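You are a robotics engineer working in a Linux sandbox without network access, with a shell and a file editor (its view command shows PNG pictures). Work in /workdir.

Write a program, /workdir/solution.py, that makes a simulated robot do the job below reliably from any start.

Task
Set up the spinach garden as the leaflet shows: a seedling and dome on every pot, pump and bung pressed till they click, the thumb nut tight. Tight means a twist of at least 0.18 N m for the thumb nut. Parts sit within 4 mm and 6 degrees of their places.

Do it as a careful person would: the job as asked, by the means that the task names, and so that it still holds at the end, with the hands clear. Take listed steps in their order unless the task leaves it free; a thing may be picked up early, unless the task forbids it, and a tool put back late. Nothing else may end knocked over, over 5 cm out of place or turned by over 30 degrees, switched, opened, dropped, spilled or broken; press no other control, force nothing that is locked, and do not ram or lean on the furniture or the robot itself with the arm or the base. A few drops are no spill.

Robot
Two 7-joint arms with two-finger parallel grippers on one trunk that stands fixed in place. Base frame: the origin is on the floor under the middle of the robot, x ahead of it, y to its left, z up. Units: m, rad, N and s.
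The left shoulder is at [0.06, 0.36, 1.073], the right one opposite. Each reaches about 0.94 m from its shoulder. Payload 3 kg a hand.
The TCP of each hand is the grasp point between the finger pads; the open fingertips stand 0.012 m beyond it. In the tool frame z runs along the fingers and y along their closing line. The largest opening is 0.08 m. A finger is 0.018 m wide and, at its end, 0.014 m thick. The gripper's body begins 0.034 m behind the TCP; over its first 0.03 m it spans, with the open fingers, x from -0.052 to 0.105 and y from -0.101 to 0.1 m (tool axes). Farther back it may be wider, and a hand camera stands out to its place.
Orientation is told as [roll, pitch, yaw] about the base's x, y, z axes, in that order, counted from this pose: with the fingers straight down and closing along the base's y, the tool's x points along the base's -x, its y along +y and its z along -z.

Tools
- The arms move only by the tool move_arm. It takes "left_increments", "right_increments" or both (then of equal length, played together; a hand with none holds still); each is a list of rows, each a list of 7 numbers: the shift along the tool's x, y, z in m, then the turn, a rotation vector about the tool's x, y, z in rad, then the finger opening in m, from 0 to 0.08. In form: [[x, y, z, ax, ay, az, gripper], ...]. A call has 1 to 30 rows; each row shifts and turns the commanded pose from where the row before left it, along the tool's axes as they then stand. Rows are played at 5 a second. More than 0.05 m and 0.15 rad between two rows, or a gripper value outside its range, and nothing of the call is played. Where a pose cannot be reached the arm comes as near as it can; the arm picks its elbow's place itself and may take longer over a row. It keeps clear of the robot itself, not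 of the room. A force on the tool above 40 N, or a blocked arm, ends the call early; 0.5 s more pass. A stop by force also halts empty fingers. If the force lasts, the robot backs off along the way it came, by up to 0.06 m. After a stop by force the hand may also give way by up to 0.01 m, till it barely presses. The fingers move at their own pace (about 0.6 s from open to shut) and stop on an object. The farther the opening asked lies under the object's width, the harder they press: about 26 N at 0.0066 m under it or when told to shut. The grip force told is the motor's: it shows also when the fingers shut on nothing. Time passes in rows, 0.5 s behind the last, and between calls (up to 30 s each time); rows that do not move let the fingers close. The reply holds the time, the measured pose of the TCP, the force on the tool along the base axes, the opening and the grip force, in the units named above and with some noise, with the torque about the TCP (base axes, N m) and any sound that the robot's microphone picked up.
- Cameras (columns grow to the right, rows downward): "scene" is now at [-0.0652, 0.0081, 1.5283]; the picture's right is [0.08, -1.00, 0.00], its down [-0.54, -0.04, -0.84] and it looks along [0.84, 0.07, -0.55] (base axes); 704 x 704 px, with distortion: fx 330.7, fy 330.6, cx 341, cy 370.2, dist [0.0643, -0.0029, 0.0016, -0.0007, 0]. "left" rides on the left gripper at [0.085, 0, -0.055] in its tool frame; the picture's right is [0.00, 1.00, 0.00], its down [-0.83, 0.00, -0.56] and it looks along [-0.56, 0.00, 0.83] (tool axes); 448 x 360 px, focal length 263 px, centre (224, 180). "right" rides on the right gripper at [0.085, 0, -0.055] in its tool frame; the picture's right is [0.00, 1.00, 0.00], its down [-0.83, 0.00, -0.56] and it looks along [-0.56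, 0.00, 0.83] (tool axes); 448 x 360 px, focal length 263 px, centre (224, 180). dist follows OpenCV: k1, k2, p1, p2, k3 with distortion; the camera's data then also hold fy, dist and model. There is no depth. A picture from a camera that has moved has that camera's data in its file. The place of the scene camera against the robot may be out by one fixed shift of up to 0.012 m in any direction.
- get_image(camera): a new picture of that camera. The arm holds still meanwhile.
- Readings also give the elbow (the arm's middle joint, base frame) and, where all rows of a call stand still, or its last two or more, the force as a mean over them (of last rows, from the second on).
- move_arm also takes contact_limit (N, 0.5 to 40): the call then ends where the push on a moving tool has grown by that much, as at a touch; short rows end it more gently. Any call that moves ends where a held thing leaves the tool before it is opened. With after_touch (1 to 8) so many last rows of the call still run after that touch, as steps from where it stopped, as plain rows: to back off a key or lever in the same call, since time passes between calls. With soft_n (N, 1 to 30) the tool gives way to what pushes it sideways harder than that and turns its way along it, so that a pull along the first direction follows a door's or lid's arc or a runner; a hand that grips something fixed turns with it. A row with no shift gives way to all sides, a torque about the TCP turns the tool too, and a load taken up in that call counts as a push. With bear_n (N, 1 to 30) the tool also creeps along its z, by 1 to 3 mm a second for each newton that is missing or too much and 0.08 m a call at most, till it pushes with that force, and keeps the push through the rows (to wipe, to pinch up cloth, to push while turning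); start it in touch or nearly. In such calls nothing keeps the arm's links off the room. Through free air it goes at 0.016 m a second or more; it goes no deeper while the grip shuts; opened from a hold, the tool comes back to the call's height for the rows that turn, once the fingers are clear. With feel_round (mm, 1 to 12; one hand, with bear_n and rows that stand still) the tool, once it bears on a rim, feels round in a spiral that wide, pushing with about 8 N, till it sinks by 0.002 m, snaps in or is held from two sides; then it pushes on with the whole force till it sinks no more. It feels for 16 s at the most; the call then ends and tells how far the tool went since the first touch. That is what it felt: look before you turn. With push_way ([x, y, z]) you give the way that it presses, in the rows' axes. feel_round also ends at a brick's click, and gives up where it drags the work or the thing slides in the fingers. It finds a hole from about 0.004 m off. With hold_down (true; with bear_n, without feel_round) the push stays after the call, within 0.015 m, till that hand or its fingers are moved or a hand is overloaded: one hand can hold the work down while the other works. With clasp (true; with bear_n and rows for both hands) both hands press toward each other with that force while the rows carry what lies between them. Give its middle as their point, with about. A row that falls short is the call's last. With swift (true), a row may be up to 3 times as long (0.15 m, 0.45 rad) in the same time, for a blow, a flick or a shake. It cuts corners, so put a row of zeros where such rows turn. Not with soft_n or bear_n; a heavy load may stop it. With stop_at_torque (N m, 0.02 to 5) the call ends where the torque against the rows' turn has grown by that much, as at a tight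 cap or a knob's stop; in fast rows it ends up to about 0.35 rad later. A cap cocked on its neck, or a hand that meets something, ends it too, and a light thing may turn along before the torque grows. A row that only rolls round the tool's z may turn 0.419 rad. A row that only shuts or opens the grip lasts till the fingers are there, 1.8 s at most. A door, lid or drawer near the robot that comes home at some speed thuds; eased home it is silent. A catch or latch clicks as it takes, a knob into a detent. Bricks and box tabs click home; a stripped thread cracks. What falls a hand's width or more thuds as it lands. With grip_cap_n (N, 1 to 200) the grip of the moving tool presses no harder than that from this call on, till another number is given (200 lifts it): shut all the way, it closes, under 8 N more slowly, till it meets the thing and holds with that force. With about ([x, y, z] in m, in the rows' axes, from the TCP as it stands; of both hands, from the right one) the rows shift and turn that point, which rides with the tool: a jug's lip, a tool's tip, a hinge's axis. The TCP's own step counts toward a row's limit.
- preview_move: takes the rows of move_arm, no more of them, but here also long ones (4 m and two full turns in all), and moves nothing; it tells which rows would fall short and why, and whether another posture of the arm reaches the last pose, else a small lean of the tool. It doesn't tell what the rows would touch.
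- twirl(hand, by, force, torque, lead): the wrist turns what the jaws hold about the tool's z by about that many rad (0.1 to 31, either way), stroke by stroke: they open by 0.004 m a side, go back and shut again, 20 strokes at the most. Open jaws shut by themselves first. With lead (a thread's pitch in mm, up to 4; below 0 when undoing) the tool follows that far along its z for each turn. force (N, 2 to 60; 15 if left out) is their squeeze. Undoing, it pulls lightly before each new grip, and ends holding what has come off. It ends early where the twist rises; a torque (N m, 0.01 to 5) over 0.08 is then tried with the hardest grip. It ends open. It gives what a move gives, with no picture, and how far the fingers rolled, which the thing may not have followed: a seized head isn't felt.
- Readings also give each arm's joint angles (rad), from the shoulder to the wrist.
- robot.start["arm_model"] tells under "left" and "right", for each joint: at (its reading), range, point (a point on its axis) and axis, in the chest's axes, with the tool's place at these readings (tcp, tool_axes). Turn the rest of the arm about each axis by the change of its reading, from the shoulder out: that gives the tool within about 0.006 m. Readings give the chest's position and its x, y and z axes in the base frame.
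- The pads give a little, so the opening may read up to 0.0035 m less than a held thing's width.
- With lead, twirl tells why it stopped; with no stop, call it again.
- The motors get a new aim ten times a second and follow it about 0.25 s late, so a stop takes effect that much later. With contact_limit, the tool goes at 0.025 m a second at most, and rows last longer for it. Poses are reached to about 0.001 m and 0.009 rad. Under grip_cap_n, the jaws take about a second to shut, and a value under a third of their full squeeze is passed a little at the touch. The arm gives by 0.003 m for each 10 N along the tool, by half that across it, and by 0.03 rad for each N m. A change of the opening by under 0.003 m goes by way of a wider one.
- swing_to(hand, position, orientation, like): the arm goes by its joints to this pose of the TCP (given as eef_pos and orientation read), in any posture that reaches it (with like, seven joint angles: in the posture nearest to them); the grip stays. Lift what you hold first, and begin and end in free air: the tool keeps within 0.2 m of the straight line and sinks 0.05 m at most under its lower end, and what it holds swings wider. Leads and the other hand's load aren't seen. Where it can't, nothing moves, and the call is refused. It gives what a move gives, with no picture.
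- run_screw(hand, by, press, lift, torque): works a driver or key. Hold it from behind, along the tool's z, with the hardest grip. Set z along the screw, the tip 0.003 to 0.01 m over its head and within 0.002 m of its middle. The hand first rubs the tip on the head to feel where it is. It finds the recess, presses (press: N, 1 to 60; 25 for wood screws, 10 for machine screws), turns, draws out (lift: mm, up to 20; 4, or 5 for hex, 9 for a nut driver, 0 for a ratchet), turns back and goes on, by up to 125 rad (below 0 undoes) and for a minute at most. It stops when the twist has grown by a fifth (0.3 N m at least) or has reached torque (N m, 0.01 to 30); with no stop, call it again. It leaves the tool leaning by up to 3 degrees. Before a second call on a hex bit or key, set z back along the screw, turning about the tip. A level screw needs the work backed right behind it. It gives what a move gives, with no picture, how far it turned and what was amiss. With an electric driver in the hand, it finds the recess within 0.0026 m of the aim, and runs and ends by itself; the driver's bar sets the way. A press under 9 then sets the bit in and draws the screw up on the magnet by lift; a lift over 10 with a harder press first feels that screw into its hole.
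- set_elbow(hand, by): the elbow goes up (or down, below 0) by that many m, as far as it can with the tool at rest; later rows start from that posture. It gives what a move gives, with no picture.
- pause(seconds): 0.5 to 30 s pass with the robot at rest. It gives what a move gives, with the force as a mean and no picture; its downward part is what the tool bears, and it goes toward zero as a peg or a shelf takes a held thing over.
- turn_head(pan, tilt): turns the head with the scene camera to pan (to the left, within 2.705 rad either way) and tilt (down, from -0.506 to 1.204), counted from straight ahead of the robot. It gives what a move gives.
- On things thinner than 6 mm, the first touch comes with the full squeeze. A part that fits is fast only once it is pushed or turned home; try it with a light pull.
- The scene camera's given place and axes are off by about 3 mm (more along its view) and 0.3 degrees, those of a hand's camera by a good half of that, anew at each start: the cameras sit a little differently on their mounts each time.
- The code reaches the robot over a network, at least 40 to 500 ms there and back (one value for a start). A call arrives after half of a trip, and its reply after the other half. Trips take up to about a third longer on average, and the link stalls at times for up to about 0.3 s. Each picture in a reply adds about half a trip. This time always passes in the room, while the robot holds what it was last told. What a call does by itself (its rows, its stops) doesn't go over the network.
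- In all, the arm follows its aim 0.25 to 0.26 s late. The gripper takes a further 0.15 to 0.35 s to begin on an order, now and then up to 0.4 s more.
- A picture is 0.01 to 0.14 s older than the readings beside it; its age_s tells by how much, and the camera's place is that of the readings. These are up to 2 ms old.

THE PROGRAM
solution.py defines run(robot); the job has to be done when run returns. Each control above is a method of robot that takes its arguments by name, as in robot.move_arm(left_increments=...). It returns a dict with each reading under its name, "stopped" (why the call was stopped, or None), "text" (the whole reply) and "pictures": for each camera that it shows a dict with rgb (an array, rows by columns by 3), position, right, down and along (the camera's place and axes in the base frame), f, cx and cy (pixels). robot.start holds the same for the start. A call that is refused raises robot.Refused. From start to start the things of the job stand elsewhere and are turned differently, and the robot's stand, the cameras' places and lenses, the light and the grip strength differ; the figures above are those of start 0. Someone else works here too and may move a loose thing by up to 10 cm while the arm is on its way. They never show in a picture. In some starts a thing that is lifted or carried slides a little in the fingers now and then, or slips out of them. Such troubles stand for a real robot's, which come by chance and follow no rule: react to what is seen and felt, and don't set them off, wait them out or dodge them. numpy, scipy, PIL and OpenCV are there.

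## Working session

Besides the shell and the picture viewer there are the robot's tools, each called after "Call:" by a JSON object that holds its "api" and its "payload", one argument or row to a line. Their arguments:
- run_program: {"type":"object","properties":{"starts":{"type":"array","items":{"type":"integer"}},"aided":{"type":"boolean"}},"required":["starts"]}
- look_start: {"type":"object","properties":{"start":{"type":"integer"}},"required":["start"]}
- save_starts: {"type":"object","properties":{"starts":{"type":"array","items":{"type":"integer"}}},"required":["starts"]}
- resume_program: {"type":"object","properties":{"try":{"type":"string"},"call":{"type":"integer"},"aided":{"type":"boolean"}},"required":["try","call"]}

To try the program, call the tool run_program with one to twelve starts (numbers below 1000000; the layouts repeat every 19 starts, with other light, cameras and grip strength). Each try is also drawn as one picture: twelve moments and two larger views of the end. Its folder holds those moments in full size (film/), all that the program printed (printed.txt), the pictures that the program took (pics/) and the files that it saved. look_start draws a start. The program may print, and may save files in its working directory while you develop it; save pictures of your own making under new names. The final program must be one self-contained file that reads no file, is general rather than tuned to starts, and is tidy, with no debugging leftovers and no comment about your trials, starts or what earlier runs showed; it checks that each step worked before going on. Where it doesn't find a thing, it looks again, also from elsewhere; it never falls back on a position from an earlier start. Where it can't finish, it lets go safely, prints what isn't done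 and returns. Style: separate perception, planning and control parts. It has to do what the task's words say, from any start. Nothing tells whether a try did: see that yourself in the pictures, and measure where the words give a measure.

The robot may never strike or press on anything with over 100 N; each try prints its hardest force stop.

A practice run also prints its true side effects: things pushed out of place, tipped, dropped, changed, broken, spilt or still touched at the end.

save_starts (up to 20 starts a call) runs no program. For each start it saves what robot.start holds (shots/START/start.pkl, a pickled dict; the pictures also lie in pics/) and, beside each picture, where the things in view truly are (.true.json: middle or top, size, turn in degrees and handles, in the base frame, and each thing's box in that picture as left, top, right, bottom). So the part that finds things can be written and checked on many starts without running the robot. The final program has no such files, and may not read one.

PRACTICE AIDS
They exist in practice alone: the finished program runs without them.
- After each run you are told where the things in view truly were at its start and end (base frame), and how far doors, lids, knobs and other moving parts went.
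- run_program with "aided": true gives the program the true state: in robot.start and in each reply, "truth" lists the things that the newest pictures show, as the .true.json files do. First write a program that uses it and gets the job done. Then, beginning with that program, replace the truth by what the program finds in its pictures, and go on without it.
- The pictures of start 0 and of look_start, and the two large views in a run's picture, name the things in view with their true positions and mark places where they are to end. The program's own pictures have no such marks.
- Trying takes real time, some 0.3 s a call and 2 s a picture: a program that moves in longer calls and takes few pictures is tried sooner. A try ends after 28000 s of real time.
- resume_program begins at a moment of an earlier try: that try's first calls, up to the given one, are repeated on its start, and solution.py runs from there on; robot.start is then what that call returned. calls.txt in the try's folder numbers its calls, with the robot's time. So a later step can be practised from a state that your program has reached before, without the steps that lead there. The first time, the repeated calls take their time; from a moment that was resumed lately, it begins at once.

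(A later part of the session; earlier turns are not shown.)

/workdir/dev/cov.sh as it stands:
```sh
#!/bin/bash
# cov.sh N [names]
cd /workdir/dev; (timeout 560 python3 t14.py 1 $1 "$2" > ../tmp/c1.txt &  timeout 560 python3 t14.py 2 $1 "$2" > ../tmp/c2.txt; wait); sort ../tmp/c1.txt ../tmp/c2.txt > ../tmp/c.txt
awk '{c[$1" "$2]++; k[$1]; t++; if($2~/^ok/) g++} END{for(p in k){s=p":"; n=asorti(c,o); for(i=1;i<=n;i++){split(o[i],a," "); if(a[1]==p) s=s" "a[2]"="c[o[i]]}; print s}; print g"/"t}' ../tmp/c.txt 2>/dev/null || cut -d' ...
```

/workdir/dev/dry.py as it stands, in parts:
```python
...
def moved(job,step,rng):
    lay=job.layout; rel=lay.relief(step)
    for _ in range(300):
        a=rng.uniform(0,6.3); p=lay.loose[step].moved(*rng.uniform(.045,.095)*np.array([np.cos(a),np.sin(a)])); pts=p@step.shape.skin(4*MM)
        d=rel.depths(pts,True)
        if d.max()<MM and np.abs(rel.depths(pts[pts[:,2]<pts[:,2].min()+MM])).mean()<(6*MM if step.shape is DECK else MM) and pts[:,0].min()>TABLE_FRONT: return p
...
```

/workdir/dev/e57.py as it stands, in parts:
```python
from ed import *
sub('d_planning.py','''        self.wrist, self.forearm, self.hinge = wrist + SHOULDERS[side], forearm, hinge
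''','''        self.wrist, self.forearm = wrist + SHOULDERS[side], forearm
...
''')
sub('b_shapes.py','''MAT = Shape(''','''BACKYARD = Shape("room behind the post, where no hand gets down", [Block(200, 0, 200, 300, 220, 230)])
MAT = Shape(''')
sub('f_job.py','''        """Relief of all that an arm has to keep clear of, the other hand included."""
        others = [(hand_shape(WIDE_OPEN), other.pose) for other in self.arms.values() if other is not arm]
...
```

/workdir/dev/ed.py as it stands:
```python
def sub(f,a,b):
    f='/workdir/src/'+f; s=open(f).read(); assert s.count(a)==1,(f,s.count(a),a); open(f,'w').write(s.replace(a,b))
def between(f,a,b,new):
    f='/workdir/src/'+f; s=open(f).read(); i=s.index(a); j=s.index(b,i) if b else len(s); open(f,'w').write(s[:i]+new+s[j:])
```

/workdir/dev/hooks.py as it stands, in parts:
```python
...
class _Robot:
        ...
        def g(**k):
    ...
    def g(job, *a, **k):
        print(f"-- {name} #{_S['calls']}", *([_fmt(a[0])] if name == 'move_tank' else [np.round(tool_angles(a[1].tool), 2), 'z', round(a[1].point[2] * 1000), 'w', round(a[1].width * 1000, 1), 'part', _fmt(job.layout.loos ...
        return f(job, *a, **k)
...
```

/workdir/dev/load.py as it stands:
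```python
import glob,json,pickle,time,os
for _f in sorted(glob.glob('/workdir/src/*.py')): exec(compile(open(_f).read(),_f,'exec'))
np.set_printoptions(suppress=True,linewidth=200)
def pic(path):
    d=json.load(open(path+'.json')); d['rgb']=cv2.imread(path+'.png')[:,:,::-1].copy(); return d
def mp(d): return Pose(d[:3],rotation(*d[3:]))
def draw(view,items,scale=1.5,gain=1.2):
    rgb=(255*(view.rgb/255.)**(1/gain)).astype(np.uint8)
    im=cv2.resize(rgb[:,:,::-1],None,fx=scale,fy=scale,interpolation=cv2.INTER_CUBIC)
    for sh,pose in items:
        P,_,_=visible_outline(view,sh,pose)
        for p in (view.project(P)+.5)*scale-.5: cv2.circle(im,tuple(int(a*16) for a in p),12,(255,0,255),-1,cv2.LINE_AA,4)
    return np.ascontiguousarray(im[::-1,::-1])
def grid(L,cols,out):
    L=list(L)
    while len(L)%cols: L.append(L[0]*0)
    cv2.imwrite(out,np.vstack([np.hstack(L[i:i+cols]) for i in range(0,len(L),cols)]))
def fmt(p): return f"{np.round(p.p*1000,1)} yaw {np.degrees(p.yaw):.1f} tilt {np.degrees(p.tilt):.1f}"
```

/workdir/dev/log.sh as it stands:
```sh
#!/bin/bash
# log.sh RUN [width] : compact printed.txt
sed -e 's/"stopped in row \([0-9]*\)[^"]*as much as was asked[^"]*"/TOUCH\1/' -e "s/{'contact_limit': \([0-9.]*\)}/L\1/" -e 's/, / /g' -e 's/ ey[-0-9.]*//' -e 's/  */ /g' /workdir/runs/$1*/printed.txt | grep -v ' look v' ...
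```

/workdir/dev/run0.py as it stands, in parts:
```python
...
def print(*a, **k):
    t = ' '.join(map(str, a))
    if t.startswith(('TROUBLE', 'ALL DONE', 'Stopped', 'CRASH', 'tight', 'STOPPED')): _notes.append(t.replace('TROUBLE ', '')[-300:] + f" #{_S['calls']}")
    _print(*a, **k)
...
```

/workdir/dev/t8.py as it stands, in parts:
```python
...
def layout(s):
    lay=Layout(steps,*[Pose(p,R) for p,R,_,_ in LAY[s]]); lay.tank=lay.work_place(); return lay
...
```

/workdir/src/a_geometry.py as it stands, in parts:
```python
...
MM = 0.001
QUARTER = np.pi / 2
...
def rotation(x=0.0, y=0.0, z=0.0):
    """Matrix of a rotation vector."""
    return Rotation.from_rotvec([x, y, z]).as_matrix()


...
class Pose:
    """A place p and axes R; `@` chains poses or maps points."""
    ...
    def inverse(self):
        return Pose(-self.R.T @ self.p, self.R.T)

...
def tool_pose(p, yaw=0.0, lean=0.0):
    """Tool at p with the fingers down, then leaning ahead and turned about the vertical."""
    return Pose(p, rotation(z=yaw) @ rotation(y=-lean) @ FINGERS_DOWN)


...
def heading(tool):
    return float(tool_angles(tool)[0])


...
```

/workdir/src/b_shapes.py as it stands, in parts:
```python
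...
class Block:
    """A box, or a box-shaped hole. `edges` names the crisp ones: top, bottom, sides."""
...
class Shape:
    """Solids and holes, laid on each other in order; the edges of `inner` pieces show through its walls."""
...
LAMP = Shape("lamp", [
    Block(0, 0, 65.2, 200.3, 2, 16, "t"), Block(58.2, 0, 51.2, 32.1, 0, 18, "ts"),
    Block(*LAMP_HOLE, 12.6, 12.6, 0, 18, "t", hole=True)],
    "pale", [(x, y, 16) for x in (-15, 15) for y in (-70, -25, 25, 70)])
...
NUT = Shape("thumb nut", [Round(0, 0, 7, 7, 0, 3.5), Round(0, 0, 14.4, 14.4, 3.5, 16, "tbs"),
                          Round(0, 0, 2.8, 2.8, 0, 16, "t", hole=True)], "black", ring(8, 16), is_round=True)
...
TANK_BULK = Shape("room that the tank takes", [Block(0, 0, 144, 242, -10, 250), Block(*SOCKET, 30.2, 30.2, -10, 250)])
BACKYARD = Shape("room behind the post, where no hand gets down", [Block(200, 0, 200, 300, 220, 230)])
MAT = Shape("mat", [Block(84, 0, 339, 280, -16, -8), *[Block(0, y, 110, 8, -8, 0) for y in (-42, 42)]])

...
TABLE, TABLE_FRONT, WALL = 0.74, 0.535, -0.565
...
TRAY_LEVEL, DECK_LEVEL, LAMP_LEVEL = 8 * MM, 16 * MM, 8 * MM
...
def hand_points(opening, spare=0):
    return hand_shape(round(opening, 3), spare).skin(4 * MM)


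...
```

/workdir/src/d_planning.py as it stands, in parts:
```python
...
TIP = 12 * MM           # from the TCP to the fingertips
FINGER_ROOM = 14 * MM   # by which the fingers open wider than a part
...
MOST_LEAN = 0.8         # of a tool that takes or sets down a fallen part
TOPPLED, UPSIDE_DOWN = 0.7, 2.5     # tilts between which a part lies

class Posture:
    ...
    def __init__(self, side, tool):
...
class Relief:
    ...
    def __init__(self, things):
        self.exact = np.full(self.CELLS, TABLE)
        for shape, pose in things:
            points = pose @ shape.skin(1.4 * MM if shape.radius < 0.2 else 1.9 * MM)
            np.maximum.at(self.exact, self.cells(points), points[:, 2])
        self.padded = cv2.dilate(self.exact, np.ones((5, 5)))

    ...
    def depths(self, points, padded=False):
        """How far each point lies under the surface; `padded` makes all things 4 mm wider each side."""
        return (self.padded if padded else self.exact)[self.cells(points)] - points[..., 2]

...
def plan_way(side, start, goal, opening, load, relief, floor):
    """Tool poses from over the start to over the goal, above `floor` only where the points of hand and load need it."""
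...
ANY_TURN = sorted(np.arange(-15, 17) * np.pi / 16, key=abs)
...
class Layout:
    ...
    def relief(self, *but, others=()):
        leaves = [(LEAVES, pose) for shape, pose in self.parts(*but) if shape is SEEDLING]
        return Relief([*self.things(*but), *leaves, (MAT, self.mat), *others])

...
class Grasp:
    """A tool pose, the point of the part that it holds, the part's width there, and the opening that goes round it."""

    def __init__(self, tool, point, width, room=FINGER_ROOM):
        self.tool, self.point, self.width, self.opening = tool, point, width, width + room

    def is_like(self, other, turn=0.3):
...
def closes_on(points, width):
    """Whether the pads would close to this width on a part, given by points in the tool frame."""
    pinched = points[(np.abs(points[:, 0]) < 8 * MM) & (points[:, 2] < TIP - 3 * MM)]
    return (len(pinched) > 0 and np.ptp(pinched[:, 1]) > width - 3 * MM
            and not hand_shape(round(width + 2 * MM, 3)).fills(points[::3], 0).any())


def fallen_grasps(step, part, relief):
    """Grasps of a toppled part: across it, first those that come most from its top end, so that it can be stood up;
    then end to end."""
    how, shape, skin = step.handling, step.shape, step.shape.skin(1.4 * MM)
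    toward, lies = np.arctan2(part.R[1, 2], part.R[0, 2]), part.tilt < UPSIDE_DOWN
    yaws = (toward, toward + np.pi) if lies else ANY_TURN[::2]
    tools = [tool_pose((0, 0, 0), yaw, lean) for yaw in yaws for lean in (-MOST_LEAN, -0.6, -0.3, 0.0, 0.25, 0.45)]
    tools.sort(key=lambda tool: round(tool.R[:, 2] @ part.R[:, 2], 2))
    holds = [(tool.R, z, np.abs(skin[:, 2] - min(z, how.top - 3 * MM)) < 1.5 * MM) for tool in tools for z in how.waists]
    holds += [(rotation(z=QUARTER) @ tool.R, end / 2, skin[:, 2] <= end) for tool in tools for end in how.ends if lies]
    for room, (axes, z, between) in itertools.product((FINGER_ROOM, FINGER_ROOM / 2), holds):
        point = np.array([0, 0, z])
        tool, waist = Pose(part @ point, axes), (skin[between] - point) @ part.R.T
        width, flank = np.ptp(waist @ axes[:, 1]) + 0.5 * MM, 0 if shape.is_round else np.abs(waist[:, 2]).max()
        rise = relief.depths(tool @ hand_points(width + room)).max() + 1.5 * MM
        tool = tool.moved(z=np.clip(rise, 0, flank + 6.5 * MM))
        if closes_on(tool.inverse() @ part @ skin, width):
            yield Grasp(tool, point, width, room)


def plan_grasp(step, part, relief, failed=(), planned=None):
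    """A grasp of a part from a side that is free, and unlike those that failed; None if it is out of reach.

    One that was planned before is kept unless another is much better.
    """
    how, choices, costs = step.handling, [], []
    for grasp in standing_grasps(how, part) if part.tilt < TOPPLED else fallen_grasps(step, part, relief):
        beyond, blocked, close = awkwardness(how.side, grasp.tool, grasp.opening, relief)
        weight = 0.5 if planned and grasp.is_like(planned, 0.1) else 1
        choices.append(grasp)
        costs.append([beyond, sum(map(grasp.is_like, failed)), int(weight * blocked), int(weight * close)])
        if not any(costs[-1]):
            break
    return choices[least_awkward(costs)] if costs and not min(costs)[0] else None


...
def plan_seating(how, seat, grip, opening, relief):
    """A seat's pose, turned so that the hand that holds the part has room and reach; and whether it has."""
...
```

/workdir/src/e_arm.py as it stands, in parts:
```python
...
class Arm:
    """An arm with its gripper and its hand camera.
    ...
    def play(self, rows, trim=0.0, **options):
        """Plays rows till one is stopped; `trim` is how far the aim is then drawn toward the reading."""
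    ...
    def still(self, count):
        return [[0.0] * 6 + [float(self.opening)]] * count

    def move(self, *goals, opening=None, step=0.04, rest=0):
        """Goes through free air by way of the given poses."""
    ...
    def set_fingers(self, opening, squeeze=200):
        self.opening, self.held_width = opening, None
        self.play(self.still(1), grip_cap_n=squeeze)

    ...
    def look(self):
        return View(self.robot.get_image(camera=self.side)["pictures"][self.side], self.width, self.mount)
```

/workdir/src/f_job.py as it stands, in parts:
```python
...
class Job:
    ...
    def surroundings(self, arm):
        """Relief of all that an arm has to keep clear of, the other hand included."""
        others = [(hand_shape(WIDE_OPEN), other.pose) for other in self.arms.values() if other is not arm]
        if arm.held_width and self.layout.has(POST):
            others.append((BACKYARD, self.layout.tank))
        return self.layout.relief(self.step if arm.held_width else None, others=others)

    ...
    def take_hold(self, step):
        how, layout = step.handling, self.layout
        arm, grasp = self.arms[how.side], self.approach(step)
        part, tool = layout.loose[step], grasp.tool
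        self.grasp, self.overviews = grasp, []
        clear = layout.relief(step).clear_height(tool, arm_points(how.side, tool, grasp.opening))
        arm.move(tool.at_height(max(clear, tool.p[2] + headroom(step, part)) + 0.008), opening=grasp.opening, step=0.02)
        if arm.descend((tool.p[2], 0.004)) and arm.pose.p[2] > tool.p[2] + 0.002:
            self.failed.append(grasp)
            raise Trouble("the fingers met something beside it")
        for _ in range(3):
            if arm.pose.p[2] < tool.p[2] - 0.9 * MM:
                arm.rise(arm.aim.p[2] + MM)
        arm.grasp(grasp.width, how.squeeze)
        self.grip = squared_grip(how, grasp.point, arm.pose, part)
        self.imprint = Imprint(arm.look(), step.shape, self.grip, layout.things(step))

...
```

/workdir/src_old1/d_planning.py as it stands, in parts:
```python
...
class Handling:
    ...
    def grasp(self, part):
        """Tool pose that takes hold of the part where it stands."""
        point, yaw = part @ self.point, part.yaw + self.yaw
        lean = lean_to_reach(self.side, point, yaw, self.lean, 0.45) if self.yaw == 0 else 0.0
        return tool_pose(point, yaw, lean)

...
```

```bash
cd /workdir; sed -i 's/names=sys.argv\[3\].split(.,.) if sys.argv\[3:\] else None/names=sys.argv[3].split(",") if sys.argv[3:] and sys.argv[3] else None/' dev/t14.py; grep -v ' ok' tmp/c.txt | grep seedling | cut -c1-100 | awk 'NR%2'; LOW=1 bash dev/cov.sh 150 "seedling,dome"; grep -v ' ok' tmp/c.txt | cut -c1-100 | awk 'NR%3==0'
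```

```text
seedling parts 1 2 lying [  12. -222.   20.] 0.9 g[0.9 0. ]z46 9mm 1s
seedling parts 1 2 lying [  64. -296.   20.] 2.2 g[2.2 0. ]z46 12mm 1s
seedling parts 11 3 lying [  33. -219.   20.] -0.7 g[-0.7  0. ]z30 9mm 1s
seedling parts 12 3 lying [  67. -238.   20.] 1.8 g[-1.3  0.3]z46 17mm 1s
seedling parts 14 2 lying [  43. -168.   20.] -1.3 g[1.8 0. ]z14 42mm 1s
seedling parts 16 2 lying [  84. -286.   20.] 0.6 g[0.6 0. ]z14 19mm 1s
seedling parts 4 0 lying [   9. -191.   20.] -1.1 g[2.  0.3]z46 11mm 1s
seedling parts 5 2 lying [  64. -285.   20.] 0.1 g[0.1 0. ]z30 9mm 1s
seedling parts 6 0 lying [ 113. -146.   20.] -0.3 g[2.8 0. ]z14 44mm 1s
seedling parts 9 2 lying [  28. -274.   20.] 2.2 g[ 2.2 -0.4]z46 8mm 1s
seedling tank 10 0 lying [115.  58.  12.] 2.3 T0.61 g[2.3 0.3]z30 31mm 0s
seedling tank 13 0 lying [118. -46.  12.] 0.8 T0.61 g[0.8 0. ]z30 23mm 0s
seedling tank 15 0 lying [100. -60.  12.] 1.6 g[-1.6  0.6]z14 56mm 0s
seedling tank 2 0 lying [165. -53.  12.] -2.2 T0.61 g[ 1.  -0.2]z14 29mm 0s
seedling tank 5 1 lying [  25. -218.   20.] -3.0 g[3.3 0. ]z46 15mm 1s
seedling unreachable 3 1 lying [158.   5.  12.] 1.7 0s
seedling unreachable 6 0 lying [159. -35.  12.] -1.2 0s
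seedling: inside=9 ok0=29 ok1=10 ok2=80 parts=15 tank=8 unreachable=1
dome: ok0=61 ok1=77 tank=10
257/300
dome tank 10 0 lying [104.  56.  19.] 2.9 T0.61 g[2.9 0. ]z24 16mm 1s
dome tank 16 0 lying [122. -34.  19.] -2.3 T0.61 g[2.4 0. ]z25 6mm 1s
dome tank 8 0 lying [134.  13.  19.] 1.1 T0.61 g[2.6 0.3]z25 7mm 1s
seedling inside 13 0 lying [-47. -50.  86.] 0.6 g[0.6 0.6]z46 16mm 0s
seedling inside 16 2 lying [-25. -48.  86.] -0.6 g[-0.6 -0.4]z46 9mm 0s
seedling inside 4 0 lying [-14. -32.  86.] -1.1 g[-1.1  0.6]z14 9mm 0s
seedling parts 10 0 lying [  39. -159.   20.] 0.0 T0.83 g[ 3.2 -0.2]z46 11mm 1s
seedling parts 12 2 lying [  66. -270.   20.] 1.6 g[-1.6  0.3]z14 35mm 1s
seedling parts 14 1 lying [  21. -219.   20.] 2.9 T0.84 g[-0.2  0.3]z46 11mm 1s
seedling parts 15 3 lying [  52. -133.   12.] -0.0 T0.82 g[-0.   0.3]z14 3mm 1s
seedling parts 6 0 lying [  82. -153.   20.] -2.4 T0.84 g[0.7 0. ]z46 38mm 1s
seedling tank 10 1 lying [  52. -209.   20.] 3.1 T0.83 g[3.1 0. ]z14 14mm 1s
seedling tank 4 0 lying [ 99. -87.  12.] 0.6 T0.61 g[ 3.8 -0.2]z46 27mm 0s
seedling tank 9 2 lying [ 137. -125.   20.] -1.9 T0.61 g[1.2 0. ]z46 16mm 1s
```

```bash
cd /workdir/dev; cp ../src/d_planning.py ../tmp/d_before_skew.py; cat > e58.py <<'E'
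from ed import *
between('d_planning.py','def fallen_grasps','def plan_grasp','''def fallen_grasps(step, part, relief):
    """Grasps of a toppled part: across it, first those that come most from its top end, so that it can be stood up;
    then end to end; last askew, so that the closing fingers turn it."""
    how, shape, skin = step.handling, step.shape, step.shape.skin(1.4 * MM)
    toward, lies = np.arctan2(part.R[1, 2], part.R[0, 2]), part.tilt < UPSIDE_DOWN
    yaws = (toward, toward + np.pi) if lies else ANY_TURN[::2]
    tools = [tool_pose((0, 0, 0), yaw, lean) for yaw in yaws for lean in (-MOST_LEAN, -0.6, -0.3, 0.0, 0.25, 0.45)]
    tools.sort(key=lambda tool: round(tool.R[:, 2] @ part.R[:, 2], 2))
    holds = [(tool.R, z, np.abs(skin[:, 2] - min(z, how.top - 3 * MM)) < 1.5 * MM) for tool in tools for z in how.waists]
    holds += [(rotation(z=QUARTER) @ tool.R, end / 2, skin[:, 2] <= end) for tool in tools for end in how.ends if lies]
    rooms = [(0, FINGER_ROOM), (0, FINGER_ROOM / 2)] + [(-SKEW, 1.3 * FINGER_ROOM), (SKEW, 1.3 * FINGER_ROOM)] * lies
    for (skew, room), (axes, z, between) in itertools.product(rooms, holds):
        point = np.array([0, 0, z])
        tool, waist = Pose(part @ point, rotation(z=skew) @ axes), (skin[between] - point) @ part.R.T
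        width, flank = np.ptp(waist @ axes[:, 1]) + 0.5 * MM, 0 if shape.is_round else np.abs(waist[:, 2]).max()
        rise = relief.depths(tool @ hand_points(width + room)).max() + 1.5 * MM
        tool = tool.moved(z=np.clip(rise, 0, flank + 6.5 * MM))
        if closes_on(Pose(tool.p, axes).inverse() @ part @ skin, width):
            yield Grasp(tool, point, width, room)


''')
sub('d_planning.py','TOPPLED, UPSIDE','SKEW = 0.45             # by which the closing fingers can turn a lying part\nTOPPLED, UPSIDE')
E
python3 e58.py; cd ..; bash dev/cov.sh 150 "seedling,dome"; bash dev/cov.sh 130
```

```text
seedling: ok0=31 ok1=4 ok2=99 parts=10 tank=8
dome: ok0=79 ok1=66 tank=3
279/300
bung: noroom=1 ok0=7 ok2=4 parts=1 tank=1
nut: ok0=5 ok1=5 tank=2
seedling: inside=1 ok0=17 ok1=2 ok2=27 parts=3 tank=4
pump: inside=2 noroom=1 ok0=20 ok1=3 ok2=23 parts=1
pot: loop=1 noroom=1 ok0=41 ok1=10 ok2=3
dome: ok0=22 ok1=23 tank=3
stick: ok1=11 ok2=1 parts=1 tank=1
post: ok0=1 ok1=11
236/260
```

```bash
cd /workdir; bash dev/log.sh 043_start5 150 | grep -A14 'hover #240' | grep -v TRUE; cat dev/run0.py | head -70; cat build.py
```

```text
-- hover #240 [3.47 0. 0. ] z 46 w 21.8 part [721.6 -20.6 749.8] y18.7 t90.0 [False 0 25]
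 #241 t503.3 r 27 p[763.7 -5.4 829.2] o[0.003 -0.004 -2.815] F[0.43 0.09 -0.72] M[0.0 0.01 -0.01] w36.0/0.0 q[-0.0 1.1 -3.0] 
 fit seedling: [719.4 -21.3 749.8] y15.8 t90.0 d[-2.2 -0.7 0. ] m0.68 v1.00
 search r7 0.1s seedling: [719.4 -21.4 749.8] y15.9 t90.0 d[-2.2 -0.7 0. ] m0.66 v1.00
 fallen3 seedling: [720.6 -20.9 752.6] y16.1 t91.2 d[1.2 0.4 2.8] m0.70 v1.00
 #243 t504.8 r 1 p[764.3 -7.4 817.9] o[0.003 -0.002 -2.857] F[-0.1 -0.3 -0.9] M[-0.01 0.0 0.02] w36.0/0.0 q[-0.0 1.1 -3.0] 
 #244 t508.9 r 17 L3.0 p[764.9 -8.1 753.7] o[0.003 -0.002 -2.855] F[-0.4 -0.5 0.2] M[-0.04 0.03 0.04] w36.0/0.1 q[-0.0 1.1 -3.0] 
 #245 t510.6 r 1 {'grip_cap_n': 12} p[764.8 -8.1 753.5] o[0.004 -0.002 -2.864] F[-0.03 0.02 0.01] M[-0.04 -0.03 -0.01] w23.4/10.6 q[-0.0 1.1 -2.9] 
 fit seedling: [721.2 -20.2 751.7] y16.0 t89.8 d[ 0.8 0.2 -0.7] m0.63 v0.45
 #247 t512.1 r 2 p[765.1 -8.0 769.5] o[0.004 -0.002 -2.864] F[0.1 0.9 -0.5] M[-0.02 0.0 -0.03] w23.4/10.9 q[-0.0 1.1 -2.9] 
 rest 1.0 6
-- set_down #248
_print, _notes = print, []
def print(*a, **k):
    t = ' '.join(map(str, a))
    if t.startswith(('TROUBLE', 'ALL DONE', 'Stopped', 'CRASH', 'tight', 'STOPPED')): _notes.append(t.replace('TROUBLE ', '')[-300:] + f" #{_S['calls']}")
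    _print(*a, **k)
class _Stop(Exception): pass
_complete, _review, _travel, _work = Job.complete, Job.review, Job.travel, Job.work
def _c(job, step):
    _save(job, step.name if step.name not in _S else step.name + 'again'); _S[step.name] = 1
    if step.name == STOP: raise _Stop()
    return _complete(job, step)
def _r(job):
    print(f"== review (after call {_S['calls']})"); return _review(job)
_drops = dict(d.split(':') for d in DROP.split(',')) if DROP else {}
def _t(job, arm, goal, opening=None):
    if arm.held_width and job.step.name in _drops:
        spec = _drops.pop(job.step.name); rng = np.random.default_rng(int(abs(arm.pose.p[1]) * 1e5))
        share = rng.uniform(.15, 1) if spec[0] == 'r' else float(spec.rstrip('t'))
        way = plan_way(arm.side, arm.aim, goal, job.grasp.opening, job.grip @ job.step.shape.skin(4*MM), job.surroundings(arm), TABLE + TRAY_LEVEL + job.step.handling.top + TIP + 3*MM)
        way = way[:1 + int(share % 1 * len(way))]; at, rows = arm.aim, []
        if share > 1: way = [w.moved(z=.03 * int(share)) for w in way]
        if spec[-1] == 't':
            for _ in range(50):
                g = tool_pose(way[-1].p, rng.uniform(-1.8, 2.6), -0.9)
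                g = g.at_height(job.surroundings(arm).clear_height(g, np.vstack([arm_points(arm.side, g, job.grasp.opening, 8), job.grip @ job.step.shape.hull])) + .012)
                if can_reach(arm.side, g) and g.p[2] < way[-1].p[2] + .04: break
            _travel(job, arm, g); arm.set_fingers(job.grasp.opening + .01)
        else:
            for g in way: at, rows = g, rows + rows_between(at, g, arm.opening, .04)
            for r in rows[-3:]: r[6] = job.grasp.opening
            arm.held_width = None; arm.opening = job.grasp.opening; arm.play(rows + arm.still(2))
        _S['slip'] = 1
        raise Trouble(f'DROPPED at {share:.2f}')
    _travel(job, arm, goal, opening)
Job.complete, Job.review, Job.travel = _c, _r, _t
def _w(job):
    if STATE:
        _restore(job, STATE); job.survey = lambda: None
    try: _work(job)
    except _Stop: print('STOPPED as asked'); return
    except Exception:
        print('FAILED', _tb.format_exc()[-400:])
        for a in job.arms.values(): a.look()
        _truth(job.robot._r.get_image(camera='scene'), 1)
        raise
    print('ALL DONE')
Job.work = _w
_run = run
def run(robot):
    try: _run(_Robot(robot))
    except Exception: print('CRASH', _tb.format_exc()[-600:])
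    _print('='*2100); _print('; '.join(_notes)[-1200:])
"""build.py [dev [runner=run0] [state=runs/..json] [stop=name] [drop=name:share]]"""
import glob,sys,json,re
src=''.join(open(f).read().rstrip('\n')+'\n\n\n' for f in sorted(glob.glob('/workdir/src/*.py'))).rstrip('\n')+'\n'
if 'dev' in sys.argv:
    a=dict(x.split('=') for x in sys.argv[2:])
    st=json.load(open(a['state'])) if 'state' in a else None
    src+=open('/workdir/dev/hooks.py').read()+f"STATE={st!r}\nSTOP={a.get('stop')!r}\nDROP={a.get('drop')!r}\n"+open(f"/workdir/dev/{a.get('runner','run0')}.py").read()
    if st: print('resume at call',st['calls'])
else:
    src=re.sub(r'^.*# DEV\n','',src,flags=re.M)
compile(src,'solution.py','exec'); open('/workdir/solution.py','w').write(src); print(len(src.split('\n')),'lines')
```

```bash
cd /workdir; cat > dev/runskew.py <<'E'
def run(robot):
    robot = _Robot(robot); arm = Arm(robot, 'right')
    part = Pose((.7206,-.0209,.7526), rotation(z=np.radians(16.1)) @ rotation(y=QUARTER))
    base = arm.pose
    for skew in (0.25, 0.45, 0.0, -0.45, -0.7):
        arm.set_fingers(0.05)
        yaw = heading(base) + skew
        arm.move(tool_pose(base.p, yaw), rest=2)
        arm.set_fingers(0.0, 12); w = arm.width
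        arm.play(arm.still(5)); print('SKEW', skew, round(w*1000,1), round(arm.width*1000,1))
        arm.look()
E
python3 build.py dev runner=runskew
```

```text
2069 lines
```

Call:
{"api": "resume_program", "payload": {
  "try": "043_start5",
  "call": 245,
  "aided": true
}}

```text
start 5: the program ran to its end; ended at 549 s after 25 calls; force stops 0; side effects: gd tank is still touched; gd seedling1 is still touched; picture: runs/044_start5/film.png
truly, at the start (base frame, m): garden tank middle [0.856, 0.009, 0.778], turned -93.0 degrees; planting deck middle [0.678, 0.343, 0.77], turned -90.0 degrees; net pot middle [0.618, -0.174, 0.77], turned -93.0 degrees; spinach seedling middle [0.685, -0.178, 0.781], turned -93.0 degrees; seedling dome middle [0.753, -0.182, 0.773], turned -93.0 degrees; net pot middle [0.614, -0.242, 0.77], turned -93.0 degrees; spinach seedling middle [0.681, -0.246, 0.781], turned -93.0 degrees; seedling dome middle [0.749, -0.25, 0.773], turned -93.0 degrees; net pot middle [0.61, -0.31, 0.77], turned -93.0 degrees; spinach seedling middle [0.677, -0.314, 0.781], turned -93.0 degrees; seedling dome middle [0.745, -0.318, 0.773], turned -93.0 degrees; net pot middle [0.606, -0.378, 0.77], turned -93.0 degrees; spinach seedling middle [0.673, -0.382, 0.781], turned -93.0 degrees; seedling dome middle [0.741, -0.386, 0.773], turned -93.0 degrees; level stick middle [0.821, -0.186, 0.781], turned -93.0 degrees; lamp post middle [0.882, -0.292, 0.85], turned -93.0 degrees
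truly, at the end (base frame, m): garden tank middle [0.632, 0.024, 0.778], turned -83.0 degrees; planting deck middle [0.617, 0.021, 0.82], turned -83.0 degrees; net pot middle [0.628, 0.107, 0.804], turned -84.0 degrees; spinach seedling middle [0.628, 0.107, 0.819], turned -83.0 degrees; seedling dome middle [0.752, -0.182, 0.773], turned -93.0 degrees; net pot middle [0.634, 0.052, 0.804], turned -79.0 degrees; spinach seedling middle [0.741, -0.001, 0.752], turned -108.0 degrees; seedling dome middle [0.749, -0.249, 0.773], turned -93.0 degrees; net pot middle [0.64, -0.004, 0.804], turned -83.0 degrees; net pot middle [0.646, -0.059, 0.804], turned -84.0 degrees; level stick middle [0.572, 0.091, 0.797], turned -84.0 degrees; lamp post middle [0.881, -0.291, 0.85], turned -91.0 degrees; grow light hood middle [0.856, 0.343, 0.757], turned -90.0 degrees; filler bung middle [0.588, -0.057, 0.818], turned -37.0 degrees; green potting board middle [0.747, -0.283, 0.761], turned -93.0 degrees; brown potting board middle [0.763, 0.343, 0.748], turned -90.0 degrees
] o[-0.003, 0.0, -2.421] F[4.42, 2.04, 1.21] M[0.02, 0.3, -0.31] w26.3/10.8 ey-0.22 q[-0.1, 1.1, -3.4] 
SKEW 0.45 26.4 26.3
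   TRUE spinach seedling [0.752, -0.015, 0.752] -66.0 88
  #10 look v010r tool-reading [-0.07  0.3  -0.17] [2.2 0.8 1. ]
  #11 t527.9 r 1 {'grip_cap_n': 200} p[765.0, -7.9, 754.7] o[-0.005, -0.002, -2.421] F[0.42, 0.23, 0.45] M[-0.01, 0.05, -0.01] w49.9/0.1 ey-0.22 q[-0.1, 1.1, -3.4] 
  #12 t529.8 r 6  p[766.0, -9.7, 753.8] o[-0.003, 0.004, -2.862] F[-0.4, -3.4, 0.35] M[0.11, 0.04, 0.19] w49.9/0.0 ey-0.22 q[-0.0, 1.0, -3.0] 
  #13 t532.1 r 1 {'grip_cap_n': 12} p[765.9, -9.5, 753.7] o[-0.008, 0.002, -2.857] F[1.16, -2.61, 0.09] M[0.11, 0.0, 0.17] w24.6/11.3 ey-0.21 q[-0.0, 1.0, -3.0] 
  #14 t533.8 r 5  p[765.5, -9.5, 753.7] o[-0.008, 0.002, -2.859] F[1.75, -2.1, 0.18] M[0.1, 0.07, 0.09] w24.6/10.5 ey-0.21 q[-0.0, 1.0, -3.0] 
SKEW 0.0 24.6 24.6
   TRUE spinach seedling [0.752, -0.015, 0.752] -64.0 87
  #15 look v015r tool-reading [ 0.02  0.39 -0.14] [1.9 1.  0.9]
  #16 t535.4 r 1 {'grip_cap_n': 200} p[765.6, -9.6, 753.5] o[-0.003, -0.002, -2.855] F[0.02, -2.95, 0.59] M[0.12, 0.04, 0.13] w50.5/0.1 ey-0.22 q[-0.0, 1.0, -3.0] 
  #17 t537.2 r 6  p[765.9, -9.7, 754.4] o[-0.01, -0.007, 2.976] F[0.44, -4.8, 1.88] M[0.25, 0.09, 0.17] w50.5/0.1 ey-0.21 q[0.1, 1.0, -2.5] 
  #18 t540.0 r 1 {'grip_cap_n': 12} p[765.6, -9.3, 753.9] o[-0.003, 0.0, 2.976] F[1.26, -4.53, 1.08] M[0.22, 0.08, 0.15] w22.3/10.6 ey-0.21 q[0.1, 1.0, -2.5] 
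  #19 t541.7 r 5  p[765.6, -9.3, 753.9] o[-0.003, 0.0, 2.976] F[1.94, -3.19, -0.1] M[0.17, 0.09, 0.1] w22.3/10.4 ey-0.21 q[0.1, 1.0, -2.5] 
SKEW -0.45 22.3 22.3
   TRUE spinach seedling [0.742, -0.005, 0.752] -100.0 88
  #20 look v020r tool-reading [-0.09  0.15 -0.09] [ 2.3 -0.3 -0.5]
  #21 t543.3 r 1 {'grip_cap_n': 200} p[765.7, -8.8, 753.8] o[-0.009, -0.002, 2.979] F[0.09, -3.25, 0.37] M[0.23, -0.04, 0.17] w50.3/0.0 ey-0.21 q[0.1, 1.0, -2.5] 
  #22 t544.8 r 4  p[764.8, -8.6, 753.5] o[0.002, 0.0, 2.724] F[1.62, -1.57, -0.28] M[0.01, 0.06, 0.01] w50.3/0.0 ey-0.21 q[0.1, 1.0, -2.3] 
  #23 t547.4 r 1 {'grip_cap_n': 12} p[764.9, -9.0, 753.7] o[-0.002, 0.002, 2.727] F[1.07, -0.94, -0.1] M[0.03, 0.05, 0.13] w22.8/10.1 ey-0.21 q[0.1, 1.0, -2.3] 
  #24 t549.0 r 5  p[765.1, -9.0, 753.8] o[-0.002, 0.004, 2.727] F[0.21, -2.68, -0.06] M[0.0, 0.02, 0.11] w22.8/10.3 ey-0.21 q[0.1, 1.0, -2.3] 
SKEW -0.7 22.8 22.8
   TRUE spinach seedling [0.741, -0.001, 0.752] -108.0 87
  #25 look v025r tool-reading [ 0.06  0.32 -0.46] [ 1.7  0.3 -0.9]
```

```bash
cd /workdir; grep -E 'SKEW|TRUE' runs/044_start5/printed.txt; grep -n 'SKEW' src/*.py; ls dev/e5*.py
```

```text
SKEW 0.25 24.9 24.9
   TRUE spinach seedling [0.752, -0.014, 0.752] -70.0 88
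SKEW 0.45 26.4 26.3
   TRUE spinach seedling [0.752, -0.015, 0.752] -66.0 88
SKEW 0.0 24.6 24.6
   TRUE spinach seedling [0.752, -0.015, 0.752] -64.0 87
SKEW -0.45 22.3 22.3
   TRUE spinach seedling [0.742, -0.005, 0.752] -100.0 88
SKEW -0.7 22.8 22.8
   TRUE spinach seedling [0.741, -0.001, 0.752] -108.0 87
src/d_planning.py:13:SKEW = 0.45             # by which the closing fingers can turn a lying part
src/d_planning.py:399:    rooms = [(0, FINGER_ROOM), (0, FINGER_ROOM / 2)] + [(-SKEW, 1.3 * FINGER_ROOM), (SKEW, 1.3 * FINGER_ROOM)] * lies
dev/e50.py
dev/e51.py
dev/e52.py
dev/e53.py
dev/e54.py
dev/e55.py
dev/e56.py
dev/e57.py
dev/e58.py
```

```bash
cd /workdir/dev; cat > e59.py <<'E'
from ed import *
sub('d_planning.py','''    def __init__(self, tool, point, width, room=FINGER_ROOM):
        self.tool, self.point, self.width, self.opening = tool, point, width, width + room
''','''    def __init__(self, tool, point, width, room=FINGER_ROOM, askew=False):
        self.tool, self.point, self.width, self.opening, self.askew = tool, point, width, width + room, askew
''')
sub('d_planning.py','''            yield Grasp(tool, point, width, room)
''','''            yield Grasp(tool, point, width, room, askew=skew != 0)
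''')
sub('d_planning.py','''        costs.append([beyond, sum(map(grasp.is_like, failed)), int(weight * blocked), int(weight * close)])
        if not any(costs[-1]):
''','''        costs.append([beyond, sum(map(grasp.is_like, failed)), int(weight * blocked) + 3 * grasp.askew, int(weight * close)])
        if not any(costs[-1]) or not any(costs[0][:-1]):
''')
sub('f_job.py','''        arm.grasp(grasp.width, how.squeeze)
        self.grip =''','''        self.failed += [grasp] * grasp.askew
        arm.grasp(grasp.width, how.squeeze)
        self.grip =''')
sub('d_planning.py','SKEW = 0.45             # by which the closing fingers can turn a lying part','SKEW = 0.45             # by which closing fingers may turn a lying part')
E
python3 e59.py; cd ..; bash dev/cov.sh 130; cd dev; (python3 dry.py 0-4 1 > ../tmp/d1.txt & python3 dry.py 10-14 1 > ../tmp/d2.txt; wait); cat ../tmp/d1.txt ../tmp/d2.txt
```

```text
bung: noroom=1 ok0=7 ok2=4 parts=1 tank=1
nut: ok0=5 ok1=5 tank=2
seedling: inside=2 ok0=17 ok1=2 ok2=26 parts=3 tank=4
pump: inside=3 noroom=1 ok0=20 ok1=2 ok2=23 parts=1
pot: loop=1 ok0=41 ok1=11 ok2=3
dome: ok0=22 ok1=23 tank=3
stick: ok1=11 ok2=1 parts=1 tank=1
post: ok0=1 ok1=11
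235/260
0 0 194 47s 
1 0 194 45s 
2 0 194 44s 
3 0 194 42s 
4 0 194 51s 
10 0 194 47s 
11 0 194 47s 
12 0 194 43s 
13 0 194 42s 
14 0 194 50s 
```

```bash
cd /workdir/dev; cat > t22.py <<'E'
from t8 import *
import warnings; warnings.simplefilter('ignore')
for n in (2,5,9):
  lay=layout(n)
  for step in steps:
    if step.shape in (LAMP,NUT):
        how=step.handling; rel=lay.relief(step); part=lay.loose[step]
        G=plan_grasp(step,part,rel); g=G.tool; grip=g.inverse()@part
        seat,ok=plan_seating(how,lay.tank@step.seat,grip,G.opening,rel); goal=seat.moved(z=how.hover)@grip.inverse()
        load=grip@step.shape.skin(4*MM); load[:,2]+=.15*np.abs(load[:,0])
        way=plan_way(how.side,g.moved(z=.015),goal,G.opening,load,lay.relief(step,others=[(BACKYARD,lay.tank)]),TABLE+TRAY_LEVEL+how.top+TIP+.003)
        print(n,step.name,[tuple(np.round((w.p-lay.tank.p)*100).astype(int).tolist()) for w in way])
    del lay.loose[step]; lay.fitted.append(step)
E
python3 t22.py
```

```text
2 lamp [(22, 32, 5), (19, 32, 5), (16, 31, 5), (13, 31, 5), (11, 30, 5), (8, 30, 5), (5, 29, 5), (4, 26, 6), (4, 23, 16), (3, 20, 16), (3, 17, 16), (3, 14, 16), (2, 11, 16), (2, 8, 16), (3, 5, 23), (5, 3, 26), (6, 0, 26)]
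2 thumb nut [(17, -32, 4), (15, -31, 4), (12, -30, 4), (10, -29, 4), (7, -28, 5), (5, -27, 5), (5, -24, 20), (5, -21, 20), (6, -18, 21), (6, -15, 22), (7, -12, 25), (7, -9, 25), (8, -6, 26), (8, -3, 26), (9, 0, 26)]
5 lamp [(23, 33, 5), (21, 33, 5), (18, 32, 5), (16, 31, 5), (13, 30, 5), (11, 29, 21), (9, 26, 21), (8, 24, 21), (7, 21, 21), (6, 19, 21), (4, 16, 21), (3, 13, 21), (2, 11, 21), (3, 8, 21), (4, 5, 21), (5, 3, 26), (6, 0, 26)]
5 thumb nut [(17, -33, 4), (15, -32, 4), (12, -31, 4), (10, -30, 4), (7, -29, 5), (5, -28, 5), (5, -25, 5), (5, -22, 20), (5, -19, 20), (5, -16, 24), (6, -13, 25), (6, -10, 25), (7, -7, 25), (8, -3, 26), (9, 0, 26)]
9 lamp [(23, 29, 5), (20, 29, 5), (17, 29, 5), (14, 29, 5), (11, 29, 5), (9, 26, 5), (8, 23, 11), (7, 21, 16), (6, 18, 16), (4, 16, 16), (3, 13, 16), (2, 11, 16), (3, 8, 16), (4, 5, 23), (5, 2, 26), (6, 0, 26)]
9 thumb nut [(17, -33, 4), (14, -32, 4), (11, -31, 4), (8, -30, 5), (5, -29, 5), (2, -28, 5), (3, -25, 10), (3, -22, 20), (4, -19, 21), (5, -16, 24), (6, -13, 25), (6, -10, 25), (7, -7, 25), (8, -4, 26), (9, 0, 26)]
```

```bash
cd /workdir/dev; cat > e60.py <<'E'
from ed import *
sub('b_shapes.py','''BACKYARD = Shape("room behind the post, where no hand gets down", [Block(200, 0, 200, 300, 220, 230)])
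''','''CANOPY = Shape("room round the standing post, which loads are lifted over", [Block(110, 0, 360, 260, 220, 230)])
''')
sub('f_job.py','others.append((BACKYARD,','others.append((CANOPY,')
E
python3 e60.py; sed -i 's/BACKYARD/CANOPY/g' t22.py t14.py; python3 t22.py; cd ..; ls runs/042_start114 | grep state | tr '\n' ' '; python3 build.py dev "drop=deck:r,level stick:r,pump:r,pot 4:r,seedling 1:r,dome 1:r,lamp:r"
```

```text
2 lamp [(22, 32, 5), (19, 31, 5), (16, 29, 5), (14, 28, 5), (11, 26, 27), (10, 23, 27), (10, 20, 27), (9, 17, 27), (9, 14, 27), (9, 11, 27), (8, 8, 27), (8, 5, 27), (7, 3, 27), (6, 0, 27)]
2 thumb nut [(17, -32, 4), (15, -31, 4), (13, -31, 4), (11, -30, 4), (11, -27, 21), (10, -24, 21), (10, -21, 22), (10, -18, 26), (10, -15, 26), (10, -12, 26), (9, -9, 26), (9, -6, 26), (9, -3, 26), (9, 0, 26)]
5 lamp [(23, 33, 5), (21, 32, 5), (18, 30, 5), (16, 29, 5), (13, 27, 5), (11, 26, 27), (10, 23, 27), (10, 20, 27), (9, 17, 27), (9, 14, 27), (9, 11, 27), (8, 8, 27), (8, 5, 27), (7, 2, 27), (6, 0, 27)]
5 thumb nut [(17, -33, 4), (15, -31, 4), (13, -30, 4), (11, -28, 6), (10, -25, 21), (10, -22, 21), (10, -19, 25), (10, -16, 26), (10, -13, 26), (9, -9, 26), (9, -6, 26), (9, -3, 26), (9, 0, 26)]
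9 lamp [(23, 29, 5), (20, 28, 5), (17, 27, 5), (14, 26, 7), (11, 26, 26), (10, 23, 27), (10, 20, 27), (9, 17, 27), (9, 14, 27), (9, 11, 27), (8, 8, 27), (8, 5, 27), (7, 2, 27), (6, 0, 27)]
9 thumb nut [(17, -33, 4), (15, -32, 4), (13, -32, 4), (11, -31, 4), (11, -28, 21), (10, -25, 21), (10, -22, 22), (10, -19, 25), (10, -16, 26), (10, -13, 26), (9, -10, 26), (9, -7, 26), (9, -4, 26), (9, 0, 26)]
state_bung.json state_deck.json state_dome1.json state_dome2.json state_dome3.json state_dome4.json state_lamp.json state_levelstick.json state_post.json state_pot1.json state_pot2.json state_pot3.json state_pot4.json state_pump.json state_seedling1.json state_seedling2.json state_seedling3.json state_seedling4.json state_thumbnut.json 2111 lines
```

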